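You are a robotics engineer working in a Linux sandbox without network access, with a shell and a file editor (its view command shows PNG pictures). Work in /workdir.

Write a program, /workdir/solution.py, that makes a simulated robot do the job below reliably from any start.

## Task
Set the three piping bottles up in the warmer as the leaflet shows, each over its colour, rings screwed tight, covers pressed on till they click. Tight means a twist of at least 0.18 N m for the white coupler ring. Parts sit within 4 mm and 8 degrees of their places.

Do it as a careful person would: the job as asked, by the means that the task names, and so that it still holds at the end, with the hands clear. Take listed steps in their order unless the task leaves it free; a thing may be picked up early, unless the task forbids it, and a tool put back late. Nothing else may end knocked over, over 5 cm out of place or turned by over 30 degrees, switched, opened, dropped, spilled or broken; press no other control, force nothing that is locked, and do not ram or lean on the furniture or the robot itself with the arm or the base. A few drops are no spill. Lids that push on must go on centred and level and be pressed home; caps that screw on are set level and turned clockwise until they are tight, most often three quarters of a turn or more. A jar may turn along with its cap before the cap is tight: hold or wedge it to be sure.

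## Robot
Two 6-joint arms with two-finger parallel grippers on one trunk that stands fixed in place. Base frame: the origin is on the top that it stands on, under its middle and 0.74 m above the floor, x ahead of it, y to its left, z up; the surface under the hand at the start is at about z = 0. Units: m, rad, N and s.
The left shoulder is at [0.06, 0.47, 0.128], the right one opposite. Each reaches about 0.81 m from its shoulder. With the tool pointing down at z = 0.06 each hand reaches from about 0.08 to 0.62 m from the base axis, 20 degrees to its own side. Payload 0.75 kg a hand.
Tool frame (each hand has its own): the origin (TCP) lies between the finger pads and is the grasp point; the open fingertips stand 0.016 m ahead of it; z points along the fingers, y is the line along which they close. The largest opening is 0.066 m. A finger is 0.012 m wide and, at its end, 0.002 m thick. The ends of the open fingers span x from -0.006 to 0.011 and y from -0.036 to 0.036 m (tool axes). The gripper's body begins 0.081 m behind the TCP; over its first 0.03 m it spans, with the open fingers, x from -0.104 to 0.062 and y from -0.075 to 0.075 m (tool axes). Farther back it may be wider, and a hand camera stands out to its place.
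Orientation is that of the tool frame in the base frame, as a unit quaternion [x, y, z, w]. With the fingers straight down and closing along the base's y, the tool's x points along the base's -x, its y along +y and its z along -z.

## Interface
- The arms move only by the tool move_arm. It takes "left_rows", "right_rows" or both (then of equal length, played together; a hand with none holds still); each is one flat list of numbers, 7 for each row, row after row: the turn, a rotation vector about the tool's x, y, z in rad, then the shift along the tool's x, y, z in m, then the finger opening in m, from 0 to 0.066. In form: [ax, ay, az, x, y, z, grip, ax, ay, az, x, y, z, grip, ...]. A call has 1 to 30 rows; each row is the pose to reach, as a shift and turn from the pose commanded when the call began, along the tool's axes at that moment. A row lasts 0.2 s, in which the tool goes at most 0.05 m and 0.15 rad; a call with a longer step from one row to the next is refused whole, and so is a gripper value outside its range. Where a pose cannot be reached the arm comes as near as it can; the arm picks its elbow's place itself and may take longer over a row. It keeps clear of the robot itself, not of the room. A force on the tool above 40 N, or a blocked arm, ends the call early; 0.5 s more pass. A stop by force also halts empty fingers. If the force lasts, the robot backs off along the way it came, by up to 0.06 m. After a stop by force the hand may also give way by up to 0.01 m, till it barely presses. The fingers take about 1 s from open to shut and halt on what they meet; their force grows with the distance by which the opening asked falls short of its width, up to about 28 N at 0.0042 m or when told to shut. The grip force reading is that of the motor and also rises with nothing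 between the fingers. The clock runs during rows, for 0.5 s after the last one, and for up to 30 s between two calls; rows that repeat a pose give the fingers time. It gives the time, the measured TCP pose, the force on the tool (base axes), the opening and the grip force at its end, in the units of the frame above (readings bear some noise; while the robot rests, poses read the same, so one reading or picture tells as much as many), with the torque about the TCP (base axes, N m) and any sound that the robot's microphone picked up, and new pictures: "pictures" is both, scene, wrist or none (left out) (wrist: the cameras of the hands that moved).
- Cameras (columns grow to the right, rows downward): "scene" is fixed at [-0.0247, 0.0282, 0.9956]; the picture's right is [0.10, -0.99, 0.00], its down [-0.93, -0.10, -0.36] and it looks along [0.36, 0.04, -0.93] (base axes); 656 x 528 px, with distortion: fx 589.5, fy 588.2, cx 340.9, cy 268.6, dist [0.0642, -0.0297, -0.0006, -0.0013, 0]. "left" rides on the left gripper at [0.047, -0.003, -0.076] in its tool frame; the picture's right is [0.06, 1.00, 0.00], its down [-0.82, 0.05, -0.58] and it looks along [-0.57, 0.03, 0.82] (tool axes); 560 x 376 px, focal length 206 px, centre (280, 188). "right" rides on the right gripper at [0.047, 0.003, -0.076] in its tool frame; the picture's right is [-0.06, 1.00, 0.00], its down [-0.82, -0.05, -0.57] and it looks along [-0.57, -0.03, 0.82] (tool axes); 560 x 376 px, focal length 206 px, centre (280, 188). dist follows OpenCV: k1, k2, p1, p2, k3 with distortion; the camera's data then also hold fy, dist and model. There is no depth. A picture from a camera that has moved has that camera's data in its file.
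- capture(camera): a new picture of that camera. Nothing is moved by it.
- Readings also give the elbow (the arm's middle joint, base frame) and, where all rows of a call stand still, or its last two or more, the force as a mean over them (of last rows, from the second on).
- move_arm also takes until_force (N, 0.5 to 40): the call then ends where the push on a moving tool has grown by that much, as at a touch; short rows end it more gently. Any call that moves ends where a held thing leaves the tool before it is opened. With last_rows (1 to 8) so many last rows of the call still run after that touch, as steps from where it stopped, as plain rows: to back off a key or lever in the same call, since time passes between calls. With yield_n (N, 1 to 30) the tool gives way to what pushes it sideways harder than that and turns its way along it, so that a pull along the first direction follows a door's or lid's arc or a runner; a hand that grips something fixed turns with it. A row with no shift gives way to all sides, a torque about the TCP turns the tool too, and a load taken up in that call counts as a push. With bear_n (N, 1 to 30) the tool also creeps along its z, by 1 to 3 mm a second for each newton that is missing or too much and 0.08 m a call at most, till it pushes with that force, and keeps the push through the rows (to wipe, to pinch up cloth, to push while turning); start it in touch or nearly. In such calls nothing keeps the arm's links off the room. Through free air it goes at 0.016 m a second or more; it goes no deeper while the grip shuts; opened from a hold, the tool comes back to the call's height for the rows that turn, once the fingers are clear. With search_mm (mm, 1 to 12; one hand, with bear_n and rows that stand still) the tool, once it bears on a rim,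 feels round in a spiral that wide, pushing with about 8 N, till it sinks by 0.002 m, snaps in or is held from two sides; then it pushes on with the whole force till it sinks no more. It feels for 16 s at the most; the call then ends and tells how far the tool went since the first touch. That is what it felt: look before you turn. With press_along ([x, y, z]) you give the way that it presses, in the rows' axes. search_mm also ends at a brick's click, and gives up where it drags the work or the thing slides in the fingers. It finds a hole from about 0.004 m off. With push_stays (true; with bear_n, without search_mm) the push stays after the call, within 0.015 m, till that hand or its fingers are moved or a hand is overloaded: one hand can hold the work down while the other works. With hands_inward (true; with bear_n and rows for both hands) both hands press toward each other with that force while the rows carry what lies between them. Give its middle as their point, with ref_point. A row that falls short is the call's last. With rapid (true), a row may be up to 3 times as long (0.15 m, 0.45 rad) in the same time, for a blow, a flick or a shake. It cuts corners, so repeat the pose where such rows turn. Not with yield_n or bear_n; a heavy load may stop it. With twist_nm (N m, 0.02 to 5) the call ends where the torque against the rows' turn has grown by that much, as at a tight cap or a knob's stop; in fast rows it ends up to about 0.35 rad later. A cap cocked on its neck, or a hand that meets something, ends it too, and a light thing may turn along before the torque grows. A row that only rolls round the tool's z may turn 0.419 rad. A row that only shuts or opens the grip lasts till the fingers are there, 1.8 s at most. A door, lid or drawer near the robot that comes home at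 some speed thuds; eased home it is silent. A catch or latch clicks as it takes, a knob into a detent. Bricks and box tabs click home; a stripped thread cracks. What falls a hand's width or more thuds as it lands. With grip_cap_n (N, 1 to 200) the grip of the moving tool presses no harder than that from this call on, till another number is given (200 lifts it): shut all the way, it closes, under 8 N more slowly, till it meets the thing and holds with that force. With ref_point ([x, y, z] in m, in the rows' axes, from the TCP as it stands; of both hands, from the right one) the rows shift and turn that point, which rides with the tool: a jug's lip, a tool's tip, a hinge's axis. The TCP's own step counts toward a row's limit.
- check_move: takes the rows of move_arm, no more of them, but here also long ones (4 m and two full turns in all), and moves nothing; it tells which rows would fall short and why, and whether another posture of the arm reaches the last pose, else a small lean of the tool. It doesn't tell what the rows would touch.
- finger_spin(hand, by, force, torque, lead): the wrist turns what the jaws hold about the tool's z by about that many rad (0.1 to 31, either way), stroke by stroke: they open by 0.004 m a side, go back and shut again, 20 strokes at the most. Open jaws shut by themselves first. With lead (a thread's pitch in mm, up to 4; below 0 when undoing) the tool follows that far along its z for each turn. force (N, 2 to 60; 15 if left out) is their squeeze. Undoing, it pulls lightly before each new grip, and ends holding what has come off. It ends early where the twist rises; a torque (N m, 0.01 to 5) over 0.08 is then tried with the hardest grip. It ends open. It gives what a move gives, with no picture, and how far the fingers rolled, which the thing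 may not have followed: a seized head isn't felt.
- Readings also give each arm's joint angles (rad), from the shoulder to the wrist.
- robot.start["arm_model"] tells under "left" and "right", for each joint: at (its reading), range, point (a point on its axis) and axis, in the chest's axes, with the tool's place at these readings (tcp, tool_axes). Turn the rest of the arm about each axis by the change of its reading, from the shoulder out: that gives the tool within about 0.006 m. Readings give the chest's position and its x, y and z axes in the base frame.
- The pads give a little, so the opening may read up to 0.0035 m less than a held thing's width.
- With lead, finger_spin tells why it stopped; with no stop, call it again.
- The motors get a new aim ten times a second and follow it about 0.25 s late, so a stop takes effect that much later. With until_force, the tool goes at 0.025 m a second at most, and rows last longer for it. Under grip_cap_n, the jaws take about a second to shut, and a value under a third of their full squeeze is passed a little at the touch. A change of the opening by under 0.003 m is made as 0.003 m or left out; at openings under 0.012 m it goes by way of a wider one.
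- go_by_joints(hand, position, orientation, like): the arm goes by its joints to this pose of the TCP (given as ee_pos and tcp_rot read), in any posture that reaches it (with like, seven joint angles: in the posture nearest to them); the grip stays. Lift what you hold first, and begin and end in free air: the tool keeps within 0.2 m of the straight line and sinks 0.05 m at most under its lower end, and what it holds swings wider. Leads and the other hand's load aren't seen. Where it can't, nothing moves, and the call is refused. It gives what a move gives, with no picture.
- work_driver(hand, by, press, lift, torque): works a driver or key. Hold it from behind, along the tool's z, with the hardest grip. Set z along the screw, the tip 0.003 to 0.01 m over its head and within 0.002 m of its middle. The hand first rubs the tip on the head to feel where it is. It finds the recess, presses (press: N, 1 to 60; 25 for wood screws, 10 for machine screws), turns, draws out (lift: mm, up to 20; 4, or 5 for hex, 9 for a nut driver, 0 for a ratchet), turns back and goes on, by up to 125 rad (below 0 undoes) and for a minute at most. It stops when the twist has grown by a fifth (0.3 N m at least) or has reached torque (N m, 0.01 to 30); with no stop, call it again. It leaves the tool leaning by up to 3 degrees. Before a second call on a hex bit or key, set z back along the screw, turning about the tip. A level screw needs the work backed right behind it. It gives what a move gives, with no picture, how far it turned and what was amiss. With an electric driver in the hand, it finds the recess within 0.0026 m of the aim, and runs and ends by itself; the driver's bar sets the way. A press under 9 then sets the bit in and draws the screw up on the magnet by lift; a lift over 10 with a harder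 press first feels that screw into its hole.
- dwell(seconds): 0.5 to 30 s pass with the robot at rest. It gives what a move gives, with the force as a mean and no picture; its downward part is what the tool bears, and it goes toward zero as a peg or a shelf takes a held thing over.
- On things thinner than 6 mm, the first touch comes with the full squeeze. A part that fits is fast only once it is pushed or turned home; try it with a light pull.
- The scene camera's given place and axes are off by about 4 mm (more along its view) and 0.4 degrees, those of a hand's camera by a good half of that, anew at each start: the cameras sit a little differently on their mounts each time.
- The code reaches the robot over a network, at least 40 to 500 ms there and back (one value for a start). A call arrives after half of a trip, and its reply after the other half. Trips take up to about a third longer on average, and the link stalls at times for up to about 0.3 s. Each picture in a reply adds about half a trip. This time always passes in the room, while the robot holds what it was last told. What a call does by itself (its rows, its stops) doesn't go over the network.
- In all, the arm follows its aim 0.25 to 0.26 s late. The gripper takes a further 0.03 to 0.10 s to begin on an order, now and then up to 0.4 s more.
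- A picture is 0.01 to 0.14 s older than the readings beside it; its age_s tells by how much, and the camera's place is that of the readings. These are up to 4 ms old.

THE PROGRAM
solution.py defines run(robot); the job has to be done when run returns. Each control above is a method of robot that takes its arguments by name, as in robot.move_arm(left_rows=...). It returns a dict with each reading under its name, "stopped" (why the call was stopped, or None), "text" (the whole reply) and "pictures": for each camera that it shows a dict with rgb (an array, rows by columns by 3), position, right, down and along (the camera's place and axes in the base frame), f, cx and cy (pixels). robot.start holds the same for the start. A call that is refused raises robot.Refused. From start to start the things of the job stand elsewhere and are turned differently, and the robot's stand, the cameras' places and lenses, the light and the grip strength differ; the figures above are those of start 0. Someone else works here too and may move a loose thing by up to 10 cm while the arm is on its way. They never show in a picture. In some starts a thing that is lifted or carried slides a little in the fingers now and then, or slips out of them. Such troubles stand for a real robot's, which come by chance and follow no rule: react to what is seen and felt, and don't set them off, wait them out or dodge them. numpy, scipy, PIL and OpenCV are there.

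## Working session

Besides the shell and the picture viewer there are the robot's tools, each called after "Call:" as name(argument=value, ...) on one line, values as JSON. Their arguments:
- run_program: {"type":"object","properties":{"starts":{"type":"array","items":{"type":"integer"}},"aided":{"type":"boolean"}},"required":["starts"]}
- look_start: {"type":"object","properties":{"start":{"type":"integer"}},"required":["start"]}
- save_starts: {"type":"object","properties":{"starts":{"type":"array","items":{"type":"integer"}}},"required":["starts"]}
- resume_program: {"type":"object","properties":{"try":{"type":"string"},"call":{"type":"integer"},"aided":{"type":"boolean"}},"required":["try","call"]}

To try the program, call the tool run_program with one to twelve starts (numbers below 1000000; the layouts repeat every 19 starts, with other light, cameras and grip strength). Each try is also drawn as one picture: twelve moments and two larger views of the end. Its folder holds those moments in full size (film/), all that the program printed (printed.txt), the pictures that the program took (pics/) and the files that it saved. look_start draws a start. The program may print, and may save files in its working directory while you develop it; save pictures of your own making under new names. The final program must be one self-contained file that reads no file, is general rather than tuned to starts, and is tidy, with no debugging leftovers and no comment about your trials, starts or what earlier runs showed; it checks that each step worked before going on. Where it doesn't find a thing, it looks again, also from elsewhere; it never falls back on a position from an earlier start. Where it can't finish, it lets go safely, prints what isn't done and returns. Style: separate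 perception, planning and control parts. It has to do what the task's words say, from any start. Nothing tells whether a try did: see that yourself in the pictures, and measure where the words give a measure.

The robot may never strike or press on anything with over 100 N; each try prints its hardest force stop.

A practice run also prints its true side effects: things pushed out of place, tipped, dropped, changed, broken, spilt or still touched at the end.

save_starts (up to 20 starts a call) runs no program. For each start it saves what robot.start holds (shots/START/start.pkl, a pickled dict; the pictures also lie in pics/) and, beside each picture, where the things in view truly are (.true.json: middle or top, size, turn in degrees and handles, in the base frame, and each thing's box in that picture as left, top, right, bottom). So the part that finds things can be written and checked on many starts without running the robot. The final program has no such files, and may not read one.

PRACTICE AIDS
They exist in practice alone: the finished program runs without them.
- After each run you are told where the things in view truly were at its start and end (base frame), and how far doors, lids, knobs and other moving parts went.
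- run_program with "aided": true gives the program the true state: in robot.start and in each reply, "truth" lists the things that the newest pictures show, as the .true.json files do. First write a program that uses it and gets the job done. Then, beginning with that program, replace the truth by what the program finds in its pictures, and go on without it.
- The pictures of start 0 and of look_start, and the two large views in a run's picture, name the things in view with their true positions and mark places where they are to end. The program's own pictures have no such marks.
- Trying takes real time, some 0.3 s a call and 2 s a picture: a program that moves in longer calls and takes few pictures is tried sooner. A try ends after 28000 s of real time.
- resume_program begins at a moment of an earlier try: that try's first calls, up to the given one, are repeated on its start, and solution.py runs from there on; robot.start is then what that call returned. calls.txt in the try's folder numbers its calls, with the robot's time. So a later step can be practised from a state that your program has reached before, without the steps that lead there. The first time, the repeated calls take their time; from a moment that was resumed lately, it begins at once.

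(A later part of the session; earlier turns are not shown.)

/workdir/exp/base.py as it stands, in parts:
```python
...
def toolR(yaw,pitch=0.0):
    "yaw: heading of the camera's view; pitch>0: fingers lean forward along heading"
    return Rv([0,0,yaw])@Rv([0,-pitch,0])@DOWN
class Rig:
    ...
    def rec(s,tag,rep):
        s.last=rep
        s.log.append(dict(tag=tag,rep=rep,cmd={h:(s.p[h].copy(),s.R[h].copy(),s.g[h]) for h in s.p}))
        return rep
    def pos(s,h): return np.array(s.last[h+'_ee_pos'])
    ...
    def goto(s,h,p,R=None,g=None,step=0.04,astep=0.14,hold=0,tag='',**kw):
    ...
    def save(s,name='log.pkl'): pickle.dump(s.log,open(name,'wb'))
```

View /workdir/viz/m.png

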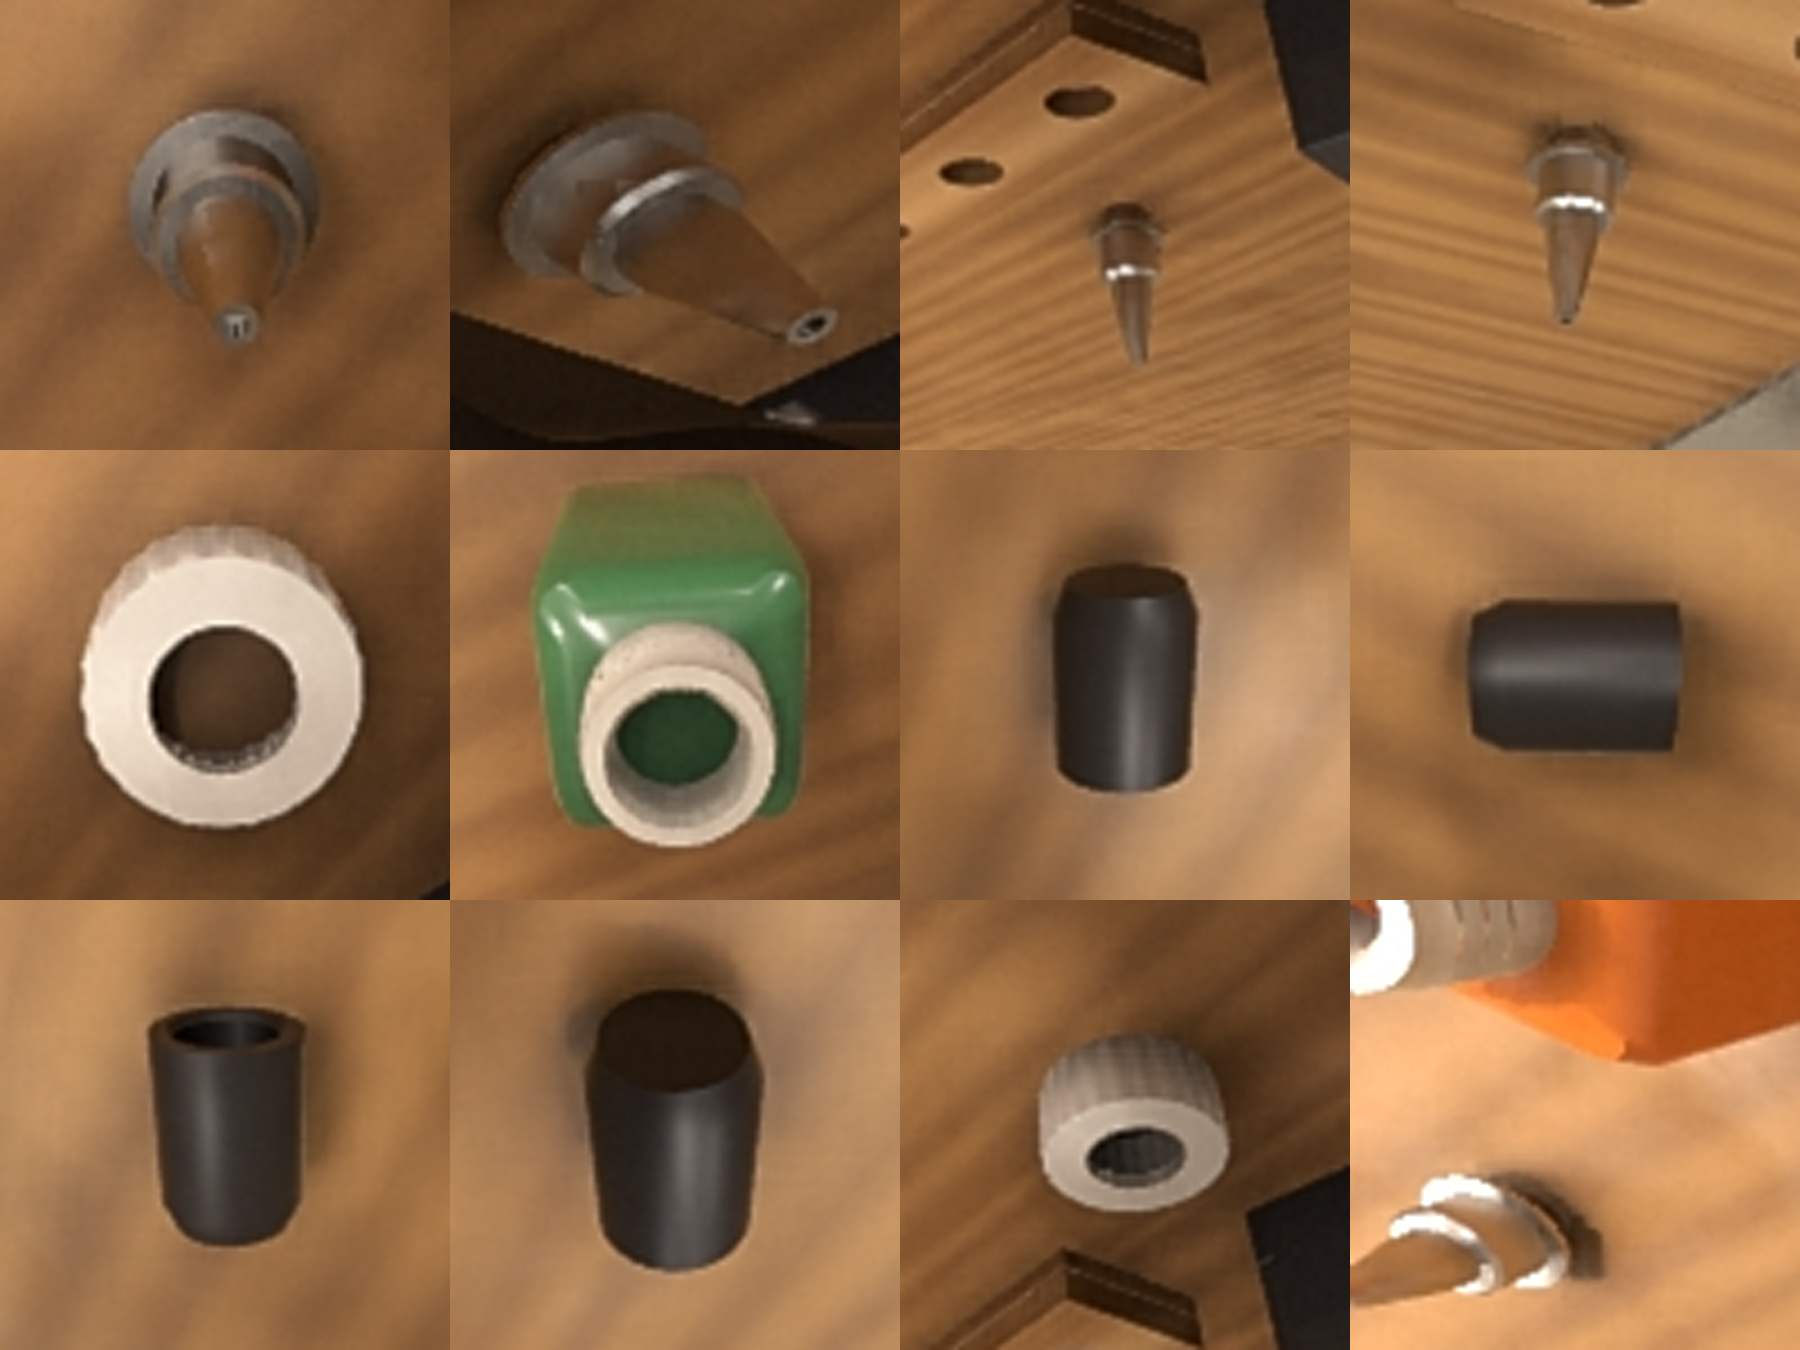

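```bash
cd /workdir; cat > exp/kin.py <<'EOF'
import numpy as np, pickle
from scipy.spatial.transform import Rotation as Rot
def Rq(q): return Rot.from_quat(q).as_matrix()
def Rv(v): return Rot.from_rotvec(v).as_matrix()
def vR(R): return Rot.from_matrix(R).as_rotvec()
J=[0,1,3,4,5,6]
class Arm:
    def __init__(s,start,h):
        m=start['arm_model'][h]; c=np.array(start['chest position'])
        s.q0=np.array(m['at'])[J]; s.lim=np.array(m['range'])[J]
        s.pt=np.array(m['point'])[J]+c; s.ax=np.array(m['axis'])[J]; s.ax/=np.linalg.norm(s.ax,axis=1)[:,None]
        s.p0=np.array(m['tcp'])+c; s.R0=Rot.from_matrix(np.array(m['tool_axes']).T).as_matrix()
    def fk(s,q,full=False):
        R=np.eye(3);t=np.zeros(3);P=[];A=[]
        for i in range(6):
            P.append(R@s.pt[i]+t);A.append(R@s.ax[i])
            r=Rv(s.ax[i]*(q[i]-s.q0[i])); t=t+R@(s.pt[i]-r@s.pt[i]); R=R@r
        if full: return R@s.p0+t,R@s.R0,np.array(P),np.array(A)
        return R@s.p0+t,R@s.R0
EOF
cat > /tmp/t.py <<'EOF'
import sys; sys.path.insert(0,'/workdir/exp')
from kin import *
np.set_printoptions(precision=4,suppress=True,linewidth=150)
st=pickle.load(open('/workdir/shots/0/start.pkl','rb'))
log=pickle.load(open('/workdir/runs/003_start0/log.pkl','rb'))
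for h in('left','right'):
    a=Arm(st,h); p,R,P,A=a.fk(np.zeros(6),True); print(p,'\n',R,'\n',P,'\n',A)
    for l in log[::3]:
        r=l['rep']; q=np.array(r[h+'_joint angles'])[J]; p,R=a.fk(q)
        s=''
        if h in r['pictures']:
            c=r['pictures'][h]; Rt=Rq(r[h+'_tcp_rot']); s=str(Rt.T@(c['position']-r[h+'_ee_pos']))+str(Rt.T@c['along'])+str(Rt.T@c['right'])
        print((p-r[h+'_ee_pos'])*1e3,np.degrees(vR(R@Rq(r[h+'_tcp_rot']).T)),s)
for s in range(0,19,2):
    st=pickle.load(open(f'/workdir/shots/{s}/start.pkl','rb'))
    for h in ('left','right'):
        c=st['pictures'][h];Rt=Rq(st[h+'_tcp_rot']); print(s,h,Rt.T@(c['position']-st[h+'_ee_pos']),Rt.T@c['along'],Rt.T@c['right'])
EOF
python3 /tmp/t.py
```

```text
[0.1196 0.4702 0.9279] 
 [[ 1.      0.0008 -0.0007]
 [-0.0008  1.      0.0001]
 [ 0.0007 -0.0001  1.    ]] 
 [[0.0601 0.4701 0.0802]
 [0.0601 0.4701 0.1282]
 [0.1197 0.4701 0.4282]
 [0.1196 0.4701 0.6282]
 [0.1196 0.4702 0.7282]
 [0.1196 0.4702 0.833 ]] 
 [[ 0.      0.     -1.    ]
 [ 0.      1.      0.    ]
 [ 0.      1.      0.    ]
 [-0.0001 -0.0001 -1.    ]
 [ 0.0001  1.     -0.0001]
 [-0.     -0.0001 -1.    ]]
[-0.2895 -0.0465  0.9372] [-0.0649  0.023  -0.0263] [ 0.0471 -0.0034 -0.0755][-0.5748  0.036   0.8176][ 0.0614  0.998  -0.0008]
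[0.6781 0.0568 0.305 ] [-0.042   0.0262  0.0343] [ 0.0466 -0.0031 -0.0755][-0.5744  0.035   0.8179][ 0.0605  0.9982 -0.0001]
[-0.2718  0.1856  0.3753] [-0.0931  0.054  -0.0021] 
[-0.1238  0.0102  0.4284] [0.0136 0.1159 0.0841] 
[ 0.6264 -0.1438  0.5319] [ 0.038  -0.177   0.0136] [ 0.0469 -0.0035 -0.0752][-0.5758  0.0367  0.8168][ 0.0604  0.9981 -0.0024]
[-0.043   0.4463  0.1132] [-0.1053  0.0722  0.0244] [ 0.0471 -0.0031 -0.0751][-0.5747  0.034   0.8176][0.0596 0.9982 0.0004]
[-0.1714 -0.0247  0.204 ] [0.0719 0.1108 0.0387] 
[0.4559 0.4478 0.5803] [-0.0609 -0.0819  0.153 ] 
[ 0.1026  0.6341 -0.1188] [0.0205 0.1302 0.0407] 
[ 0.1195 -0.4699  0.9279] 
 [[ 1.     -0.001  -0.0008]
 [ 0.001   1.     -0.    ]
 [ 0.0008 -0.      1.    ]] 
 [[ 0.0601 -0.4699  0.0802]
 [ 0.0601 -0.4699  0.1282]
 [ 0.1196 -0.4699  0.4282]
 [ 0.1196 -0.4699  0.6283]
 [ 0.1196 -0.4699  0.7282]
 [ 0.1196 -0.4699  0.8329]] 
 [[ 0.      0.      1.    ]
 [-0.0001  1.      0.    ]
 [-0.0001  1.      0.    ]
 [-0.0001 -0.0001  1.    ]
 [-0.0001  1.      0.    ]
 [ 0.     -0.      1.    ]]
[0.0016 0.3658 0.3851] [0.0276 0.0461 0.0316] 
[0.1292 0.2034 0.5183] [ 0.0394 -0.1213  0.0991] 
[0.0427 0.1945 0.0164] [-0.028  -0.0287  0.0992] 
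[0.0445 0.3228 0.453 ] [ 0.1489 -0.151   0.0991] 
[-0.3651  0.1781 -0.1511] [0.014  0.0343 0.0996] 
[-0.0824 -0.2447  0.3203] [ 0.0813 -0.0585 -0.0149] 
[-0.4608 -0.0757 -0.1695] [-0.1023  0.0689  0.0441] [ 0.0461  0.0031 -0.0752][-0.5737 -0.0347  0.8184][-0.0596  0.9982  0.0006]
[-0.1637 -0.1755 -0.145 ] [-0.0236 -0.0059  0.0325] [ 0.0474  0.0032 -0.075 ][-0.5752 -0.0342  0.8173][-0.0586  0.9982  0.0005]
[0.0848 0.3147 0.1155] [0.0729 0.0877 0.0374] [ 0.0478  0.0026 -0.0753][-0.5728 -0.0343  0.819 ][-0.0595  0.9983  0.    ]
0 left [ 0.0472 -0.0034 -0.0754] [-0.5751  0.0364  0.8174] [ 0.0618  0.998  -0.001 ]
0 right [ 0.0473  0.0035 -0.075 ] [-0.5743 -0.0344  0.8179] [-0.0589  0.9982  0.0005]
2 left [ 0.0473 -0.0025 -0.0754] [-0.5716  0.033   0.8198] [0.0603 0.9982 0.002 ]
2 right [ 0.0463  0.0033 -0.0749] [-0.572  -0.0372  0.8193] [-0.06    0.9982  0.0035]
4 left [ 0.0472 -0.0024 -0.0755] [-0.5741  0.0344  0.8181] [ 0.059   0.9982 -0.0004]
4 right [ 0.0465  0.0021 -0.0753] [-0.5734 -0.0347  0.8185] [-0.0608  0.9982 -0.0003]
6 left [ 0.0467 -0.0026 -0.0755] [-0.5728  0.0352  0.8189] [ 0.0595  0.9983 -0.0014]
6 right [ 0.0471  0.002  -0.0751] [-0.5732 -0.034   0.8187] [-0.0601  0.9982 -0.0006]
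8 left [ 0.0469 -0.0036 -0.0753] [-0.574   0.0373  0.818 ] [ 0.0622  0.998  -0.0018]
8 right [ 0.0477  0.003  -0.0753] [-0.5755 -0.0341  0.817 ] [-0.0597  0.9981 -0.0005]
10 left [ 0.0464 -0.0024 -0.0755] [-0.5732  0.0349  0.8186] [0.0615 0.9981 0.0005]
10 right [ 0.0469  0.0019 -0.0749] [-0.5731 -0.035   0.8187] [-0.0592  0.9982  0.0012]
12 left [ 0.0467 -0.0032 -0.0753] [-0.5734  0.0329  0.8186] [0.0587 0.9983 0.001 ]
12 right [ 0.0475  0.0027 -0.075 ] [-0.5735 -0.0359  0.8185] [-0.0605  0.9981  0.0013]
14 left [ 0.0466 -0.0025 -0.0757] [-0.5723  0.0349  0.8193] [ 0.0601  0.9981 -0.0004]
14 right [ 0.0467  0.0021 -0.0751] [-0.5733 -0.0354  0.8185] [-0.0616  0.9981 -0.0001]
16 left [ 0.0467 -0.0026 -0.0753] [-0.5725  0.0339  0.8191] [0.06   0.9982 0.0005]
16 right [ 0.0475  0.002  -0.075 ] [-0.5727 -0.0356  0.8189] [-0.0607  0.9981  0.001 ]
18 left [ 0.0468 -0.0023 -0.0754] [-0.5747  0.0342  0.8176] [0.0604 0.9981 0.0007]
18 right [ 0.0465  0.0023 -0.0754] [-0.5733 -0.0358  0.8185] [-0.061   0.9981  0.0009]
```

```bash
cd /workdir; python3 -c "
import cv2,numpy as np
im=cv2.imread('runs/003_start0/pics/013_left.png')[50:220,70:520]
im=(255*(im/255.)**0.6).astype(np.uint8)
im2=cv2.imread('runs/003_start0/pics/014_left.png')[120:290,70:520]
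im2=(255*(im2/255.)**0.6).astype(np.uint8)
cv2.imwrite('viz/m.png',cv2.resize(np.vstack([im,im2]),None,fx=4,fy=4,interpolation=cv2.INTER_CUBIC))"
```

```text
(no output)
```

View /workdir/viz/m.png

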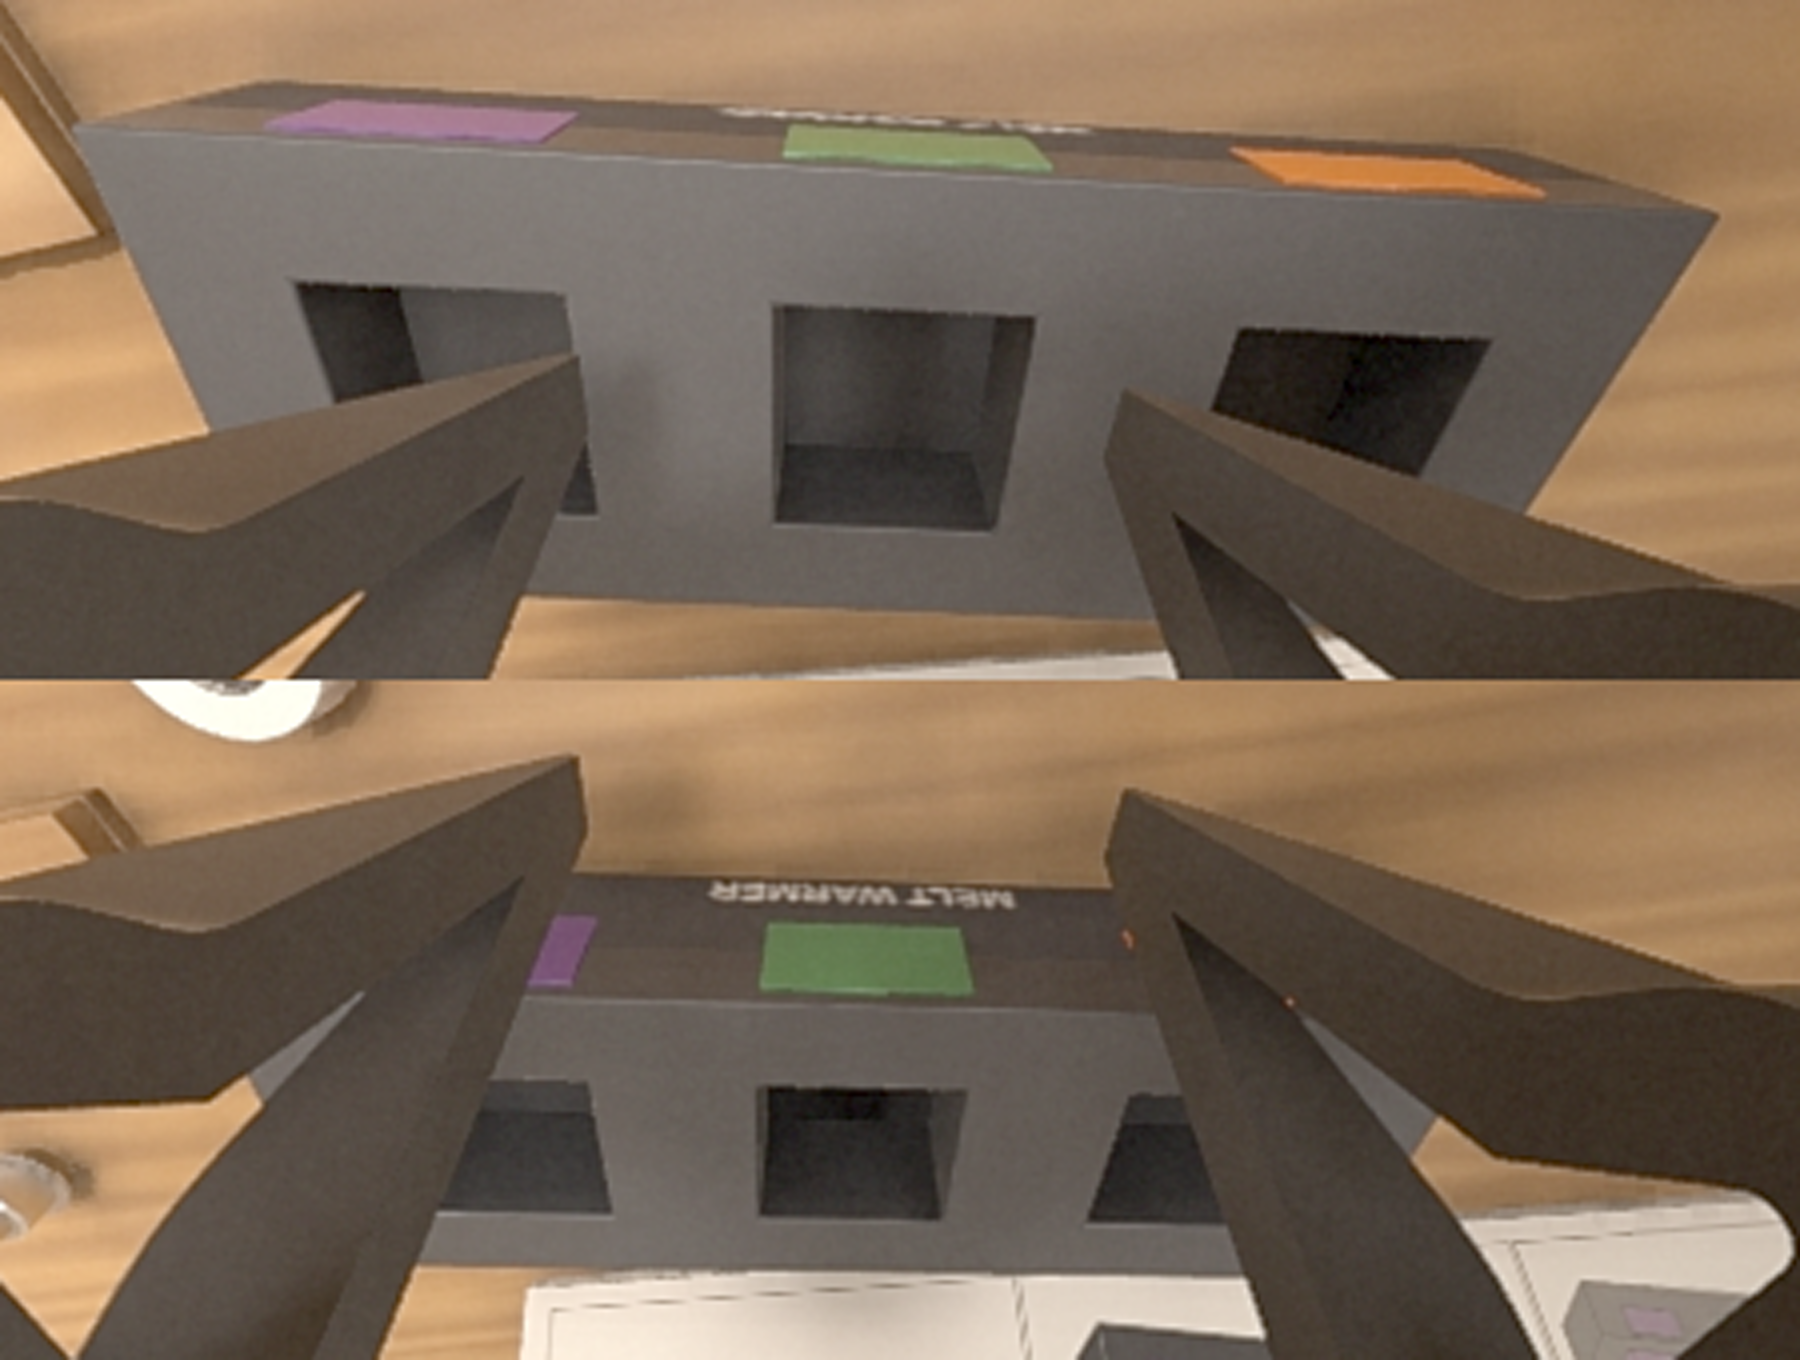

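```bash
cd /workdir; cat > /tmp/t.py <<'EOF'
import sys,json; sys.path.insert(0,'/workdir/exp')
from kin import *
from scipy.optimize import least_squares
np.set_printoptions(precision=4,suppress=True,linewidth=150)
c=json.load(open('/workdir/runs/003_start0/pics/013_left.json'))
R0=np.array([c['right'],c['down'],c['along']]).T;p0=np.array(c['position'])
uv=(np.array([(76,126),(1718,214),(265,82),(1508,150),(773,303),(1036,318),(994,531),(775,522),(295,281),(566,294),(596,516),(1240,329),(1491,340),(789,445),(975,453)])+.5)/4-.5+[70,50]
W=Rv([0,0,np.radians(-104)]);w=np.array([.434,.107,0])
def f(x):
    a,p,b,zb=x[6:]
    H=.046
    X=np.array([(.12,-.042,H),(-.12,-.042,H),(.12,-.042,0),(-.12,-.042,0),(a,-b,H),(-a,-b,H),(-a,b,H),(a,b,H),(p+a,-b,H),(p-a,-b,H),(p-a,b,H),(-p+a,-b,H),(-p-a,-b,H),(a,b,zb),(-a,b,zb)])@W.T+w
    Y=(X-p0-x[:3])@(Rv(x[3:6])@R0)
    return (Y[:,:2]/Y[:,2:]*205.7+[279.5,187.5]-uv).ravel()
r=least_squares(f,[0]*6+[.021,.075,.021,.006]);print(r.x[:3]*1e3,np.degrees(r.x[3:6]),r.x[6:],r.fun.round(1))
EOF
python3 /tmp/t.py
```

```text
[-2.5777 -3.4581  4.6432] [ 0.2915 -0.6919 -0.9493] [0.021  0.0756 0.021  0.0156] [ 0.4 -0.2 -0.6 -0.3 -0.8  0.4  1.2  0.7  0.7  0.4 -0.  -0.2  0.1  0.  -0.   0.   0.2  0.1 -0.3  0.1  0.3 -0.3  0.  -0.4  0.2 -0.1 -1.3 -0.1 -0.4
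  0. ]
```

```bash
cd /workdir; cat >> exp/kin.py <<'EOF'
    def jac(s,q):
        p,R,P,A=s.fk(q,True); return np.vstack([np.cross(A,p-P).T,A.T])
    def ik(s,p,R,q):
        q=q.copy()
        for _ in range(20):
            p1,R1=s.fk(q); e=np.r_[p-p1,vR(R@R1.T)]
            if np.abs(e).max()<1e-7: break
            q+=np.linalg.solve(s.jac(q),e)
        return q
EOF
cat > /tmp/t.py <<'EOF'
import sys; sys.path.insert(0,'/workdir/exp')
from kin import *
np.set_printoptions(precision=1,suppress=True,linewidth=170,formatter={'float':lambda x:'%6.1f'%x})
st=pickle.load(open('/workdir/shots/0/start.pkl','rb'))
log=pickle.load(open('/workdir/runs/003_start0/log.pkl','rb'))
for h in('left','right'):
    a=Arm(st,h); qp=a.q0
    for l in log:
        r=l['rep']; q=np.array(r[h+'_joint angles'])[J]
        if np.abs(q-qp).max()<.003: continue
        qc=a.ik(*l['cmd'][h][:2],q)
        tau=a.jac(q).T@np.r_[r[h+'_contact_force'],r[h+'_ft_torque']]
        print(h[0],'dq',(q-qp)*100,'err',(qc-q)*1e3,'tau*10',tau*10); qp=q
EOF
python3 /tmp/t.py
```

```text
l dq [  22.7   -8.4   22.4   -0.4  -14.1  -75.8] err [   2.8  -15.7    4.9    3.1   -3.9   -6.9] tau*10 [  -0.2   -2.9  -22.1   -0.6  -14.0   -0.2]
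l dq [   0.2    3.1   22.6   -0.2  -28.3    0.0] err [   0.8    8.2    7.3    5.1   -4.3   -7.0] tau*10 [   0.5   -8.6   -9.4    0.4   -1.6    0.3]
l dq [   0.0    5.1    7.1    0.0  -12.2    0.0] err [   0.8    6.4    7.0    5.1   -2.1   -7.0] tau*10 [  -7.4   -8.2   -9.6   -3.2   -1.9   -0.0]
l dq [   0.0    3.6    3.7    0.0   -7.5    0.0] err [   0.8    8.3    5.1    5.1   -0.1   -7.0] tau*10 [   1.1   -8.3   -8.6    0.4   -1.2    0.1]
l dq [   0.2   -7.3  -11.2    0.2   21.8   -0.2] err [  -1.2  -15.8   -9.2    3.1    5.2   -5.0] tau*10 [  -1.6    5.8    4.1   -0.9   -0.6    0.0]
l dq [  -8.0   35.6  -60.0    0.0   22.5   -8.2] err [   1.2    2.0   -5.1    3.0    2.4   -0.5] tau*10 [  -3.3    3.7   20.4   -1.6   16.4   -0.3]
l dq [   0.0    5.1   13.4    0.0  -19.5   -0.1] err [   1.2    5.6   19.1    3.0  -15.4    0.4] tau*10 [   7.3  -11.0   -8.9    2.7   -1.4    0.5]
l dq [   0.1   -2.6  -26.7    0.0   33.0    0.0] err [   0.2  -24.1   -3.7    3.0    0.1    0.5] tau*10 [  -1.1   13.2    5.9   -0.7   -2.3   -0.1]
l dq [ -25.1   -9.3   14.5    0.6   -5.9   50.7] err [   4.5  -16.4   -3.7   -2.6   -0.7    6.8] tau*10 [  -4.8   -5.7  -25.9   -2.1  -19.6    0.0]
l dq [  -1.0    3.7   12.0    0.2  -18.5   -0.8] err [   0.2    2.6   16.4   -4.6  -11.8    0.4] tau*10 [   3.4   -8.6   -7.3    0.9   -1.4    0.1]
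l dq [   7.8  -18.7   34.9   -0.2  -14.2    7.5] err [   3.5  -22.3   16.9   -2.6   -7.5    6.6] tau*10 [   0.8   -4.0  -20.1    0.7  -12.1   -0.0]
l dq [  -3.0  -35.4   11.0   -0.1   23.1  -48.4] err [  -1.3  -19.7   18.5   -1.9    1.4   -4.1] tau*10 [   2.0   -1.9  -20.0    0.6  -14.0    0.2]
l dq [ -34.7  -24.5   27.3    0.3   -2.7  -15.5] err [  -0.8   -2.8   -4.8   -5.0    6.9    4.4] tau*10 [   1.1    0.8  -14.2    0.6   -8.9    0.0]
l dq [  -0.2    4.2   19.3    0.2  -25.1    0.2] err [   1.2   16.0   -0.8   -7.0    0.2    2.4] tau*10 [   0.3   -5.0   -5.7   -0.4    0.2   -0.1]
l dq [  -1.0   -4.9  -33.8    0.0   41.2   -0.5] err [  11.2   -0.8  -21.9   -7.1   13.0    7.4] tau*10 [   2.2   10.0    7.0    0.9   -3.3   -0.2]
l dq [   0.0   -0.1   -0.5    0.0    0.3    0.0] err [  11.2    0.2  -16.9   -7.1   10.0    7.4] tau*10 [   2.3    6.5    4.4    1.2   -3.1   -0.2]
l dq [   0.0    0.0   -0.4    0.0    0.2    0.0] err [  11.2    0.2  -12.9   -7.1    8.0    7.4] tau*10 [  -1.9    3.3    1.8   -0.8   -2.4    0.4]
l dq [  -0.2   -0.4   -0.3    0.0    0.2    0.0] err [  13.2    4.2   -9.9   -7.1    6.0    7.4] tau*10 [  -0.3    1.2   -1.9   -0.1   -2.7    0.4]
r dq [ -29.3  -79.0   85.2    0.4   -9.0  -88.2] err [   2.7    0.9    1.8   -4.9   10.8   -4.1] tau*10 [  -0.7    1.4   -9.7   -0.3   -9.1   -0.0]
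r dq [  -0.2   -0.2    0.5    0.0    0.2   -0.3] err [   4.7    2.9   -3.2   -4.9    8.8   -1.1] tau*10 [   1.4   -1.2  -11.2    1.6   -7.4    0.4]
r dq [  -0.2   -0.3    0.2    0.0    0.2    0.0] err [   6.7    5.9   -5.2   -4.9    6.8   -1.1] tau*10 [   1.3    0.2   -3.9    1.1   -3.0   -0.3]
r dq [  29.4   38.4   -4.5   -0.7  -33.3 -109.6] err [   3.0   14.8  -11.8    1.3   -2.0   -4.2] tau*10 [   3.2    1.4   15.5    2.2   11.2   -0.0]
r dq [   0.0   15.7   17.8    0.0  -34.8   -0.4] err [   3.0    6.5    7.1    1.2    0.3    0.1] tau*10 [   2.4   -4.7   -3.7    1.2    0.9   -0.0]
r dq [ -26.9   -3.2   16.0   67.6  -12.2  -73.8] err [  -0.9   -3.7   10.4    4.4    0.2    0.4] tau*10 [  -2.8   -2.1  -12.0    1.3   -7.6   -0.3]
r dq [  27.0   -5.4  -23.4  -66.9   29.5   73.5] err [   2.0    0.3   -7.7   -5.7    8.4    2.9] tau*10 [  -0.3    5.7    7.6    0.3    1.0    0.1]
r dq [  -0.1    8.1    7.4   -0.2  -16.6  156.4] err [   2.7   11.4    7.2   -2.5   -6.4    8.9] tau*10 [  -2.1  -10.5   -7.4   -1.0    1.2    0.1]
r dq [   0.3   -6.8   -7.7   -0.5   17.1    0.8] err [  -0.3  -12.8   -4.6    2.5    3.7    1.0] tau*10 [  -2.5    6.7    2.8   -0.5   -2.5    0.4]
r dq [   0.0   -0.7   -0.4    0.4    0.2  156.4] err [  -0.2   -6.1   -0.2   -1.1    0.5    7.7] tau*10 [   0.8    7.2    1.5    0.3   -3.7   -0.4]
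r dq [   0.0    7.8    7.9    0.0  -17.5    0.5] err [  -0.2    8.2    9.6   -1.0   -5.6    2.5] tau*10 [   1.1   -7.9   -7.1    0.5   -0.2   -0.1]
r dq [   0.0  -16.7  -31.3    0.0   50.5    0.0] err [  -0.2   -3.7   -8.8   -1.2   -0.3    2.9] tau*10 [   2.3   10.6    1.7    1.8   -4.3    0.1]
```

```bash
cd /workdir; cat > exp/e2.py <<'EOF'
def run(robot):
    r=Rig(robot); h='left'
    def dw(n,t=0.5):
        out=[]
        for i in range(n):
            r.rec('dwell',robot.dwell(seconds=t)); out.append('%.1f:'%r.last['clock']+str(((r.pos(h)-r.p[h])*1e3).round(1).tolist()))
        print('   ',' '.join(out), r.last[h+'_mean force'])
    r.goto('right',[0.25,-0.6,0.25],toolR(0.),tag='park')
    y=-0.6;P=np.array([.5,.27,.15])
    r.goto(h,P+[0,0,.05],toolR(y),tag='a'); dw(6); dw(2,3)
    r.goto(h,P,tag='down'); dw(6); dw(2,3)
    r.goto(h,P+[0,0,.05],tag='up'); dw(6); dw(2,3)
    r.goto(h,P,tag='down'); dw(6)
    for ax in range(3):
        for sg in (1,-1):
            out=[]
            for i in range(10):
                d=np.zeros(3); d[ax]=sg*.0015
                dd=r.R[h].T@d; r.p[h]=r.p[h]+d
                r.rec('step',robot.move_arm(left_rows=[0,0,0,*dd,.066]))
                out.append(((r.pos(h)-P)*1e3).round(1).tolist())
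            print(ax,sg,out); dw(3)
    r.goto(h,[.5,.27,.05],tag='low',g=0.0); dw(2)
    rep=r.goto(h,[.5,.27,.0],tag='touch',until_force=5); print(rep['text'][:600]); dw(3)
    rep=r.goto(h,r.p[h],tag='stay'); dw(2)
    rep=r.goto(h,r.p[h]+[0,0,.05],tag='up'); dw(4)
    rep=r.goto(h,r.p[h]+[0,0,-.04],tag='down'); dw(4)
    rep=r.goto(h,r.p[h],tag='bear',bear_n=5,hold=10); print(rep['text'][:700]); dw(3)
    rep=r.goto(h,r.p[h]+[0,0,.05],tag='up'); dw(4)
    r.save()
EOF
cat exp/base.py exp/e2.py > solution.py
```

```text
(no output)
```

Call:
run_program(starts=[0])

```text
start 0: the program ran to its end; ended at 184 s after 142 calls; force stops 0; side effects: none; picture: runs/004_start0/film.png
truly, at the start (base frame, m): melt warmer middle [0.434, 0.107, 0.023], turned -104.0 degrees; orange piping bottle middle [0.215, 0.224, 0.046], turned -149.0 degrees; steel piping tip middle [0.234, 0.095, 0.021], turned 19.0 degrees; green piping bottle middle [0.316, 0.331, 0.046], turned -113.0 degrees; steel piping tip middle [0.332, 0.15, 0.021], turned 105.0 degrees; purple piping bottle middle [0.421, 0.425, 0.046], turned 165.0 degrees; steel piping tip middle [0.439, -0.136, 0.021], turned 95.0 degrees; white coupler ring middle [0.314, 0.018, 0.008], turned -108.0 degrees; black tip cover middle [0.142, 0.153, 0.01], turned -17.0 degrees; white coupler ring middle [0.388, -0.27, 0.008], turned 155.0 degrees; black tip cover middle [0.268, -0.194, 0.01], turned -66.0 degrees; white coupler ring middle [0.128, -0.001, 0.008], turned -109.0 degrees; black tip cover middle [0.083, -0.109, 0.01], turned -78.0 degrees; nozzle block middle [0.36, -0.11, 0.007], turned -90.0 degrees; leaflet middle [0.637, 0.181, 0.133], turned -95.0 degrees
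truly, at the end (base frame, m): melt warmer middle [0.434, 0.107, 0.023], turned -104.0 degrees; orange piping bottle middle [0.215, 0.224, 0.046], turned -149.0 degrees; steel piping tip middle [0.234, 0.095, 0.021], turned 19.0 degrees; green piping bottle middle [0.316, 0.331, 0.046], turned -113.0 degrees; steel piping tip middle [0.332, 0.15, 0.021], turned 105.0 degrees; purple piping bottle middle [0.421, 0.425, 0.046], turned 165.0 degrees; steel piping tip middle [0.439, -0.136, 0.021], turned 95.0 degrees; white coupler ring middle [0.314, 0.018, 0.008], turned -108.0 degrees; black tip cover middle [0.142, 0.153, 0.01], turned -17.0 degrees; white coupler ring middle [0.388, -0.27, 0.008], turned 155.0 degrees; black tip cover middle [0.268, -0.194, 0.01], turned -66.0 degrees; white coupler ring middle [0.128, -0.001, 0.008], turned -109.0 degrees; black tip cover middle [0.083, -0.109, 0.01], turned -78.0 degrees; leaflet middle [0.637, 0.181, 0.133], turned -95.0 degrees; nozzle block middle [0.36, -0.11, 0.007], turned -90.0 degrees
ot: [0.292, 0.956, -0.006, 0.006]
left_contact_force: [-2.8, 0.4, 0.0]
left_ft_torque: [-0.06, -0.14, -0.02]
left_finger_gap: 0.0
left_finger_force: 22.0
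left_joint angles: [0.424, 0.576, 0.0, 1.447, 0.01, 1.105, -0.176]
left_elbow: [0.254, 0.3819, 0.3469]
right_ee_pos: [0.2485, -0.6009, 0.2483]
right_tcp_rot: [0.0, 1.0, 0.011, 0.002]
right_contact_force: [0.0, 0.0, -0.8]
right_ft_torque: [0.02, -0.01, -0.01]
right_finger_gap: 0.0661
right_finger_force: 0.0
right_joint angles: [-0.625, -0.419, 0.0, 1.916, 0.019, 1.655, -0.623]
right_
    152.1:[2.2, -1.6, 16.5] 153.3:[2.3, -1.7, 16.6] 154.7:[2.4, -1.7, 16.6] [-2.77, 1.37, -0.23]
stay left t=155.6 pos [0.5024 0.2683 0.0167] err mm [ 2.4 -1.7 16.7] deg [-0.9 -0.5  0.4] F [-1.9, 0.9, -1.0] gap 0.0 21.5 None
    156.9:[2.5, -1.7, 16.7] 158.1:[2.5, -1.7, 16.7] [-0.2, -0.04, -0.37]
up left t=159.3 pos [0.4974 0.2704 0.0545] err mm [-2.6  0.4  4.5] deg [-0.2  0.9  0.3] F [-0.1, 0.0, -3.1] gap 0.0 22.0 None
    160.6:[-2.4, 0.6, 5.2] 161.9:[-2.1, 0.4, 5.8] 163.2:[-1.9, 0.4, 6.3] 164.4:[-1.8, 0.0, 6.7] [1.04, -0.38, -2.65]
down left t=165.6 pos [0.5037 0.2679 0.0326] err mm [ 3.7 -2.1 22.6] deg [-1.  -1.   0.3] F [2.0, -0.7, 2.1] gap 0.0 21.9 None
    167.0:[3.9, -2.0, 22.0] 168.3:[3.7, -1.9, 21.7] 169.6:[3.2, -2.0, 21.3] 170.8:[3.1, -1.9, 21.0] [0.02, -0.23, 1.84]
bear left t=173.8 pos [0.5044 0.2677 0.0165] err mm [ 4.4 -2.3  6.5] deg [-1.1 -1.1  0.3] F [-0.4, 0.6, 4.2] gap 0.0 21.7 None
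clock: 173.8
left_ee_pos: [0.5044, 0.2677, 0.0165]
left_tcp_rot: [0.293, 0.956, -0.006, 0.012]
left_contact_force: [-0.4, 0.6, 4.2]
left_mean force: [-0.32, 0.38, 6.81]
left_ft_torque: [-0.05, -0.11, 0.0]
left_finger_gap: 0.0
left_finger_force: 21.7
left_joint angles: [0.424, 0.576, 0.0, 1.447, 0.01, 1.094, -0.176]
left_elbow: [0.2551, 0.382, 0.3468]
right_ee_pos: [0.2485, -0.6009, 0.2483]
right_tcp_rot: [0.0, 1.0, 0.011, 0.002]
right_contact_force: [-0.4, 0.7, -0.5]
right_mean force: [-0.12, 0.03, -0.07]
right_ft_torque: [-0.02, 0.01, -0.02]
right_finger_gap: 0.0661
right_finger_force: 0.0
right_joint angles: [-0.625, -0.417, 0.0, 1.916, 0.019, 1.655, -0.623]
right_elbow: [0.0051, -0.431, 0
    175.1:[4.4, -2.3, 6.6] 176.4:[4.4, -2.3, 6.6] 177.6:[4.4, -2.3, 6.6] [1.0, -0.46, 3.03]
up left t=178.8 pos [0.4984 0.2701 0.05  ] err mm [ -1.6   0.1 -10. ] deg [-0.2  0.9  0.3] F [1.6, 0.6, -2.5] gap 0.0 22.0 None
    180.1:[-1.7, 0.0, -9.2] 181.3:[-1.3, -0.1, -8.6] 182.6:[-1.0, -0.2, -7.9] 183.9:[-0.8, -0.3, -7.4] [0.78, -0.33, -2.83]
```

```bash
cd /workdir; head -36 runs/004_start0/printed.txt | cut -c1-330
```

```text
park right t=3.3 pos [ 0.2467 -0.5996  0.2469] err mm [-3.3  0.4 -3.1] deg [ 1.3  0.  -0.1] F [-2.9, 2.1, -2.2] gap 0.0661 0.1 None
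a left t=5.5 pos [0.5013 0.2714 0.2   ] err mm [1.3 1.4 0. ] deg [-0.5  0.3  0.4] F [-7.5, 4.3, -3.5] gap 0.0661 0.1 None
    6.7:[1.5, 1.0, 0.1] 8.0:[1.6, 0.9, 0.1] 9.2:[1.6, 0.9, 0.0] 10.5:[1.6, 1.0, 0.0] 11.8:[1.6, 0.9, 0.0] 13.0:[1.7, 0.9, -0.1] [-2.73, 1.68, -0.82]
    16.8:[1.8, 0.7, -0.2] 20.6:[1.9, 0.6, -0.4] [-2.31, 1.14, -0.54]
down left t=21.8 pos [0.5025 0.2696 0.1512] err mm [ 2.5 -0.4  1.2] deg [-0.5  0.2  0.3] F [3.6, -1.2, 2.2] gap 0.0661 0.0 None
    23.0:[2.3, -0.6, 0.6] 24.3:[2.2, -0.6, 0.3] 25.6:[2.1, -0.6, 0.1] 26.9:[1.9, -0.7, -0.2] 28.1:[1.8, -0.8, -0.4] 29.4:[1.7, -0.8, -0.6] [1.12, -0.64, 1.29]
    33.2:[1.5, -0.8, -1.2] 37.0:[1.4, -0.9, -1.6] [0.52, -0.08, 0.94]
up left t=38.2 pos [0.4991 0.2702 0.1909] err mm [-0.9  0.2 -9.1] deg [-0.1  1.1  0.2] F [-2.2, 2.2, -2.3] gap 0.0661 0.1 None
    39.5:[-1.1, 0.3, -8.1] 40.7:[-1.0, 0.2, -7.6] 42.0:[-0.8, 0.2, -7.1] 43.3:[-0.8, 0.1, -6.7] 44.5:[-0.7, 0.0, -6.4] 45.8:[-0.7, -0.1, -6.1] [-1.23, 0.7, -1.9]
    49.5:[-0.5, -0.3, -5.6] 53.3:[-0.4, -0.5, -5.1] [-0.28, 0.28, -1.27]
down left t=54.5 pos [0.5001 0.2682 0.1503] err mm [ 0.1 -1.8  0.3] deg [-0.4  0.2  0.1] F [3.2, -2.1, 2.0] gap 0.0661 0.1 None
    55.8:[0.2, -2.2, -1.0] 57.0:[0.1, -2.1, -1.2] 58.3:[0.0, -2.1, -1.4] 59.6:[-0.1, -2.1, -1.5] 60.8:[-0.4, -1.8, -1.6] 62.1:[-0.5, -1.8, -1.7] [2.47, -1.06, 0.86]
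0 1 [[-0.5, -1.8, -1.7], [-0.1, -1.8, -1.3], [1.5, -1.5, -0.3], [2.9, -1.0, 0.1], [4.9, -0.9, 0.3], [5.4, -0.7, -0.2], [7.2, -1.3, -0.2], [9.2, -0.8, -0.1], [11.2, -1.7, 0.6], [12.7, -1.6, 0.1]]
    73.3:[-2.1, -1.6, 0.2] 74.5:[-1.9, -1.6, 0.3] 75.8:[-1.8, -1.6, 0.3] [-6.46, 2.9, -1.7]
0 -1 [[13.4, -1.6, 0.3], [12.4, -1.1, -1.4], [11.1, -0.5, -3.9], [11.1, -0.5, -4.3], [9.3, 0.1, -8.4], [7.8, 0.7, -9.4], [6.1, 0.0, -9.2], [5.2, 0.5, -9.1], [3.3, 1.2, -9.2], [1.7, 0.6, -8.8]]
    86.9:[1.5, 0.6, -8.7] 88.2:[1.4, 0.6, -8.6] 89.4:[1.3, 0.6, -8.4] [7.68, -3.38, 0.97]
1 1 [[0.5, 0.7, -8.7], [0.4, 0.8, -8.4], [0.0, 1.7, -9.1], [-0.1, 2.6, -8.5], [-0.4, 4.4, -9.0], [0.2, 5.4, -8.9], [-0.3, 7.2, -9.0], [0.2, 8.0, -8.8], [-0.4, 9.8, -9.1], [0.2, 11.3, -8.8]]
    100.6:[0.2, -3.4, -8.6] 101.9:[0.2, -3.3, -8.4] 103.1:[0.3, -3.2, -8.6] [5.46, -2.73, -0.37]
1 -1 [[0.2, 11.8, -8.4], [0.2, 11.9, -8.2], [0.1, 11.3, -7.9], [-0.3, 10.5, -7.4], [-0.8, 8.7, -7.0], [-0.7, 7.3, -5.4], [-1.1, 6.0, -5.0], [-0.8, 5.1, -3.7], [-0.7, 3.4, -2.6], [-1.4, 2.2, -2.4]]
    114.2:[-1.3, 2.1, -2.1] 115.5:[-1.2, 2.0, -1.9] 116.7:[-1.0, 2.2, -1.7] [-4.11, 2.11, -1.75]
2 1 [[-0.9, 2.0, 0.1], [-0.8, 1.7, 1.2], [-0.8, 1.5, 3.3], [-1.0, 1.2, 3.5], [-1.2, 1.2, 4.3], [-1.0, 1.0, 5.9], [-1.3, 1.1, 7.6], [-1.3, 1.1, 8.0], [-1.4, 1.1, 9.2], [-1.2, 1.1, 10.9]]
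    128.0:[-1.1, 1.0, -3.6] 129.2:[-0.9, 0.7, -3.4] 130.5:[-0.7, 0.6, -3.2] [-3.91, 1.8, -2.21]
2 -1 [[-0.7, 0.6, 12.0], [-0.2, 0.4, 12.1], [0.7, 0.2, 11.3], [0.6, 0.2, 11.1], [1.0, -0.2, 9.7], [1.0, -0.1, 8.0], [0.6, 0.1, 6.2], [0.3, 0.3, 4.9], [0.6, 0.3, 3.7], [0.3, -0.1, 1.3]]
    141.6:[0.2, -0.1, 1.0] 142.8:[-0.1, 0.1, 0.8] 144.1:[-0.2, 0.1, 0.6] [2.35, -1.17, 1.65]
low left t=145.5 pos [0.5019 0.2686 0.0558] err mm [ 1.9 -1.4  5.8] deg [-0.8 -0.5  0.3] F [1.6, -1.2, 2.8] gap 0.0 22.1 None
    146.7:[1.1, -0.7, 3.9] 148.0:[1.0, -0.6, 3.6] [1.98, -0.64, 1.67]
touch left t=150.8 pos [0.5023 0.2683 0.0164] err mm [ 2.3 -1.7 16.4] deg [-0.9 -0.5  0.4] F [-2.8, 0.4, 0.0] gap 0.0 22.0 stopped in row 2 (left hand): the force on the tool changed by as much as was asked; the commanded pose now lies on the row's line, as far along as the tool got
clock: 150.8
left_ee_pos: [0.5023, 0.2683, 0.0164]
left_tcp_rot: [0.292, 0.956, -0.006, 0.006]
left_contact_force: [-2.8, 0.4, 0.0]
left_ft_torque: [-0.06, -0.14, -0.02]
left_finger_gap: 0.0
left_finger_force: 22.0
left_joint angles: [0.424, 0.576, 0.0, 1.447, 0.01, 1.105, -0.176]
left_elbow: [0.254, 0.3819, 0.3469]
```

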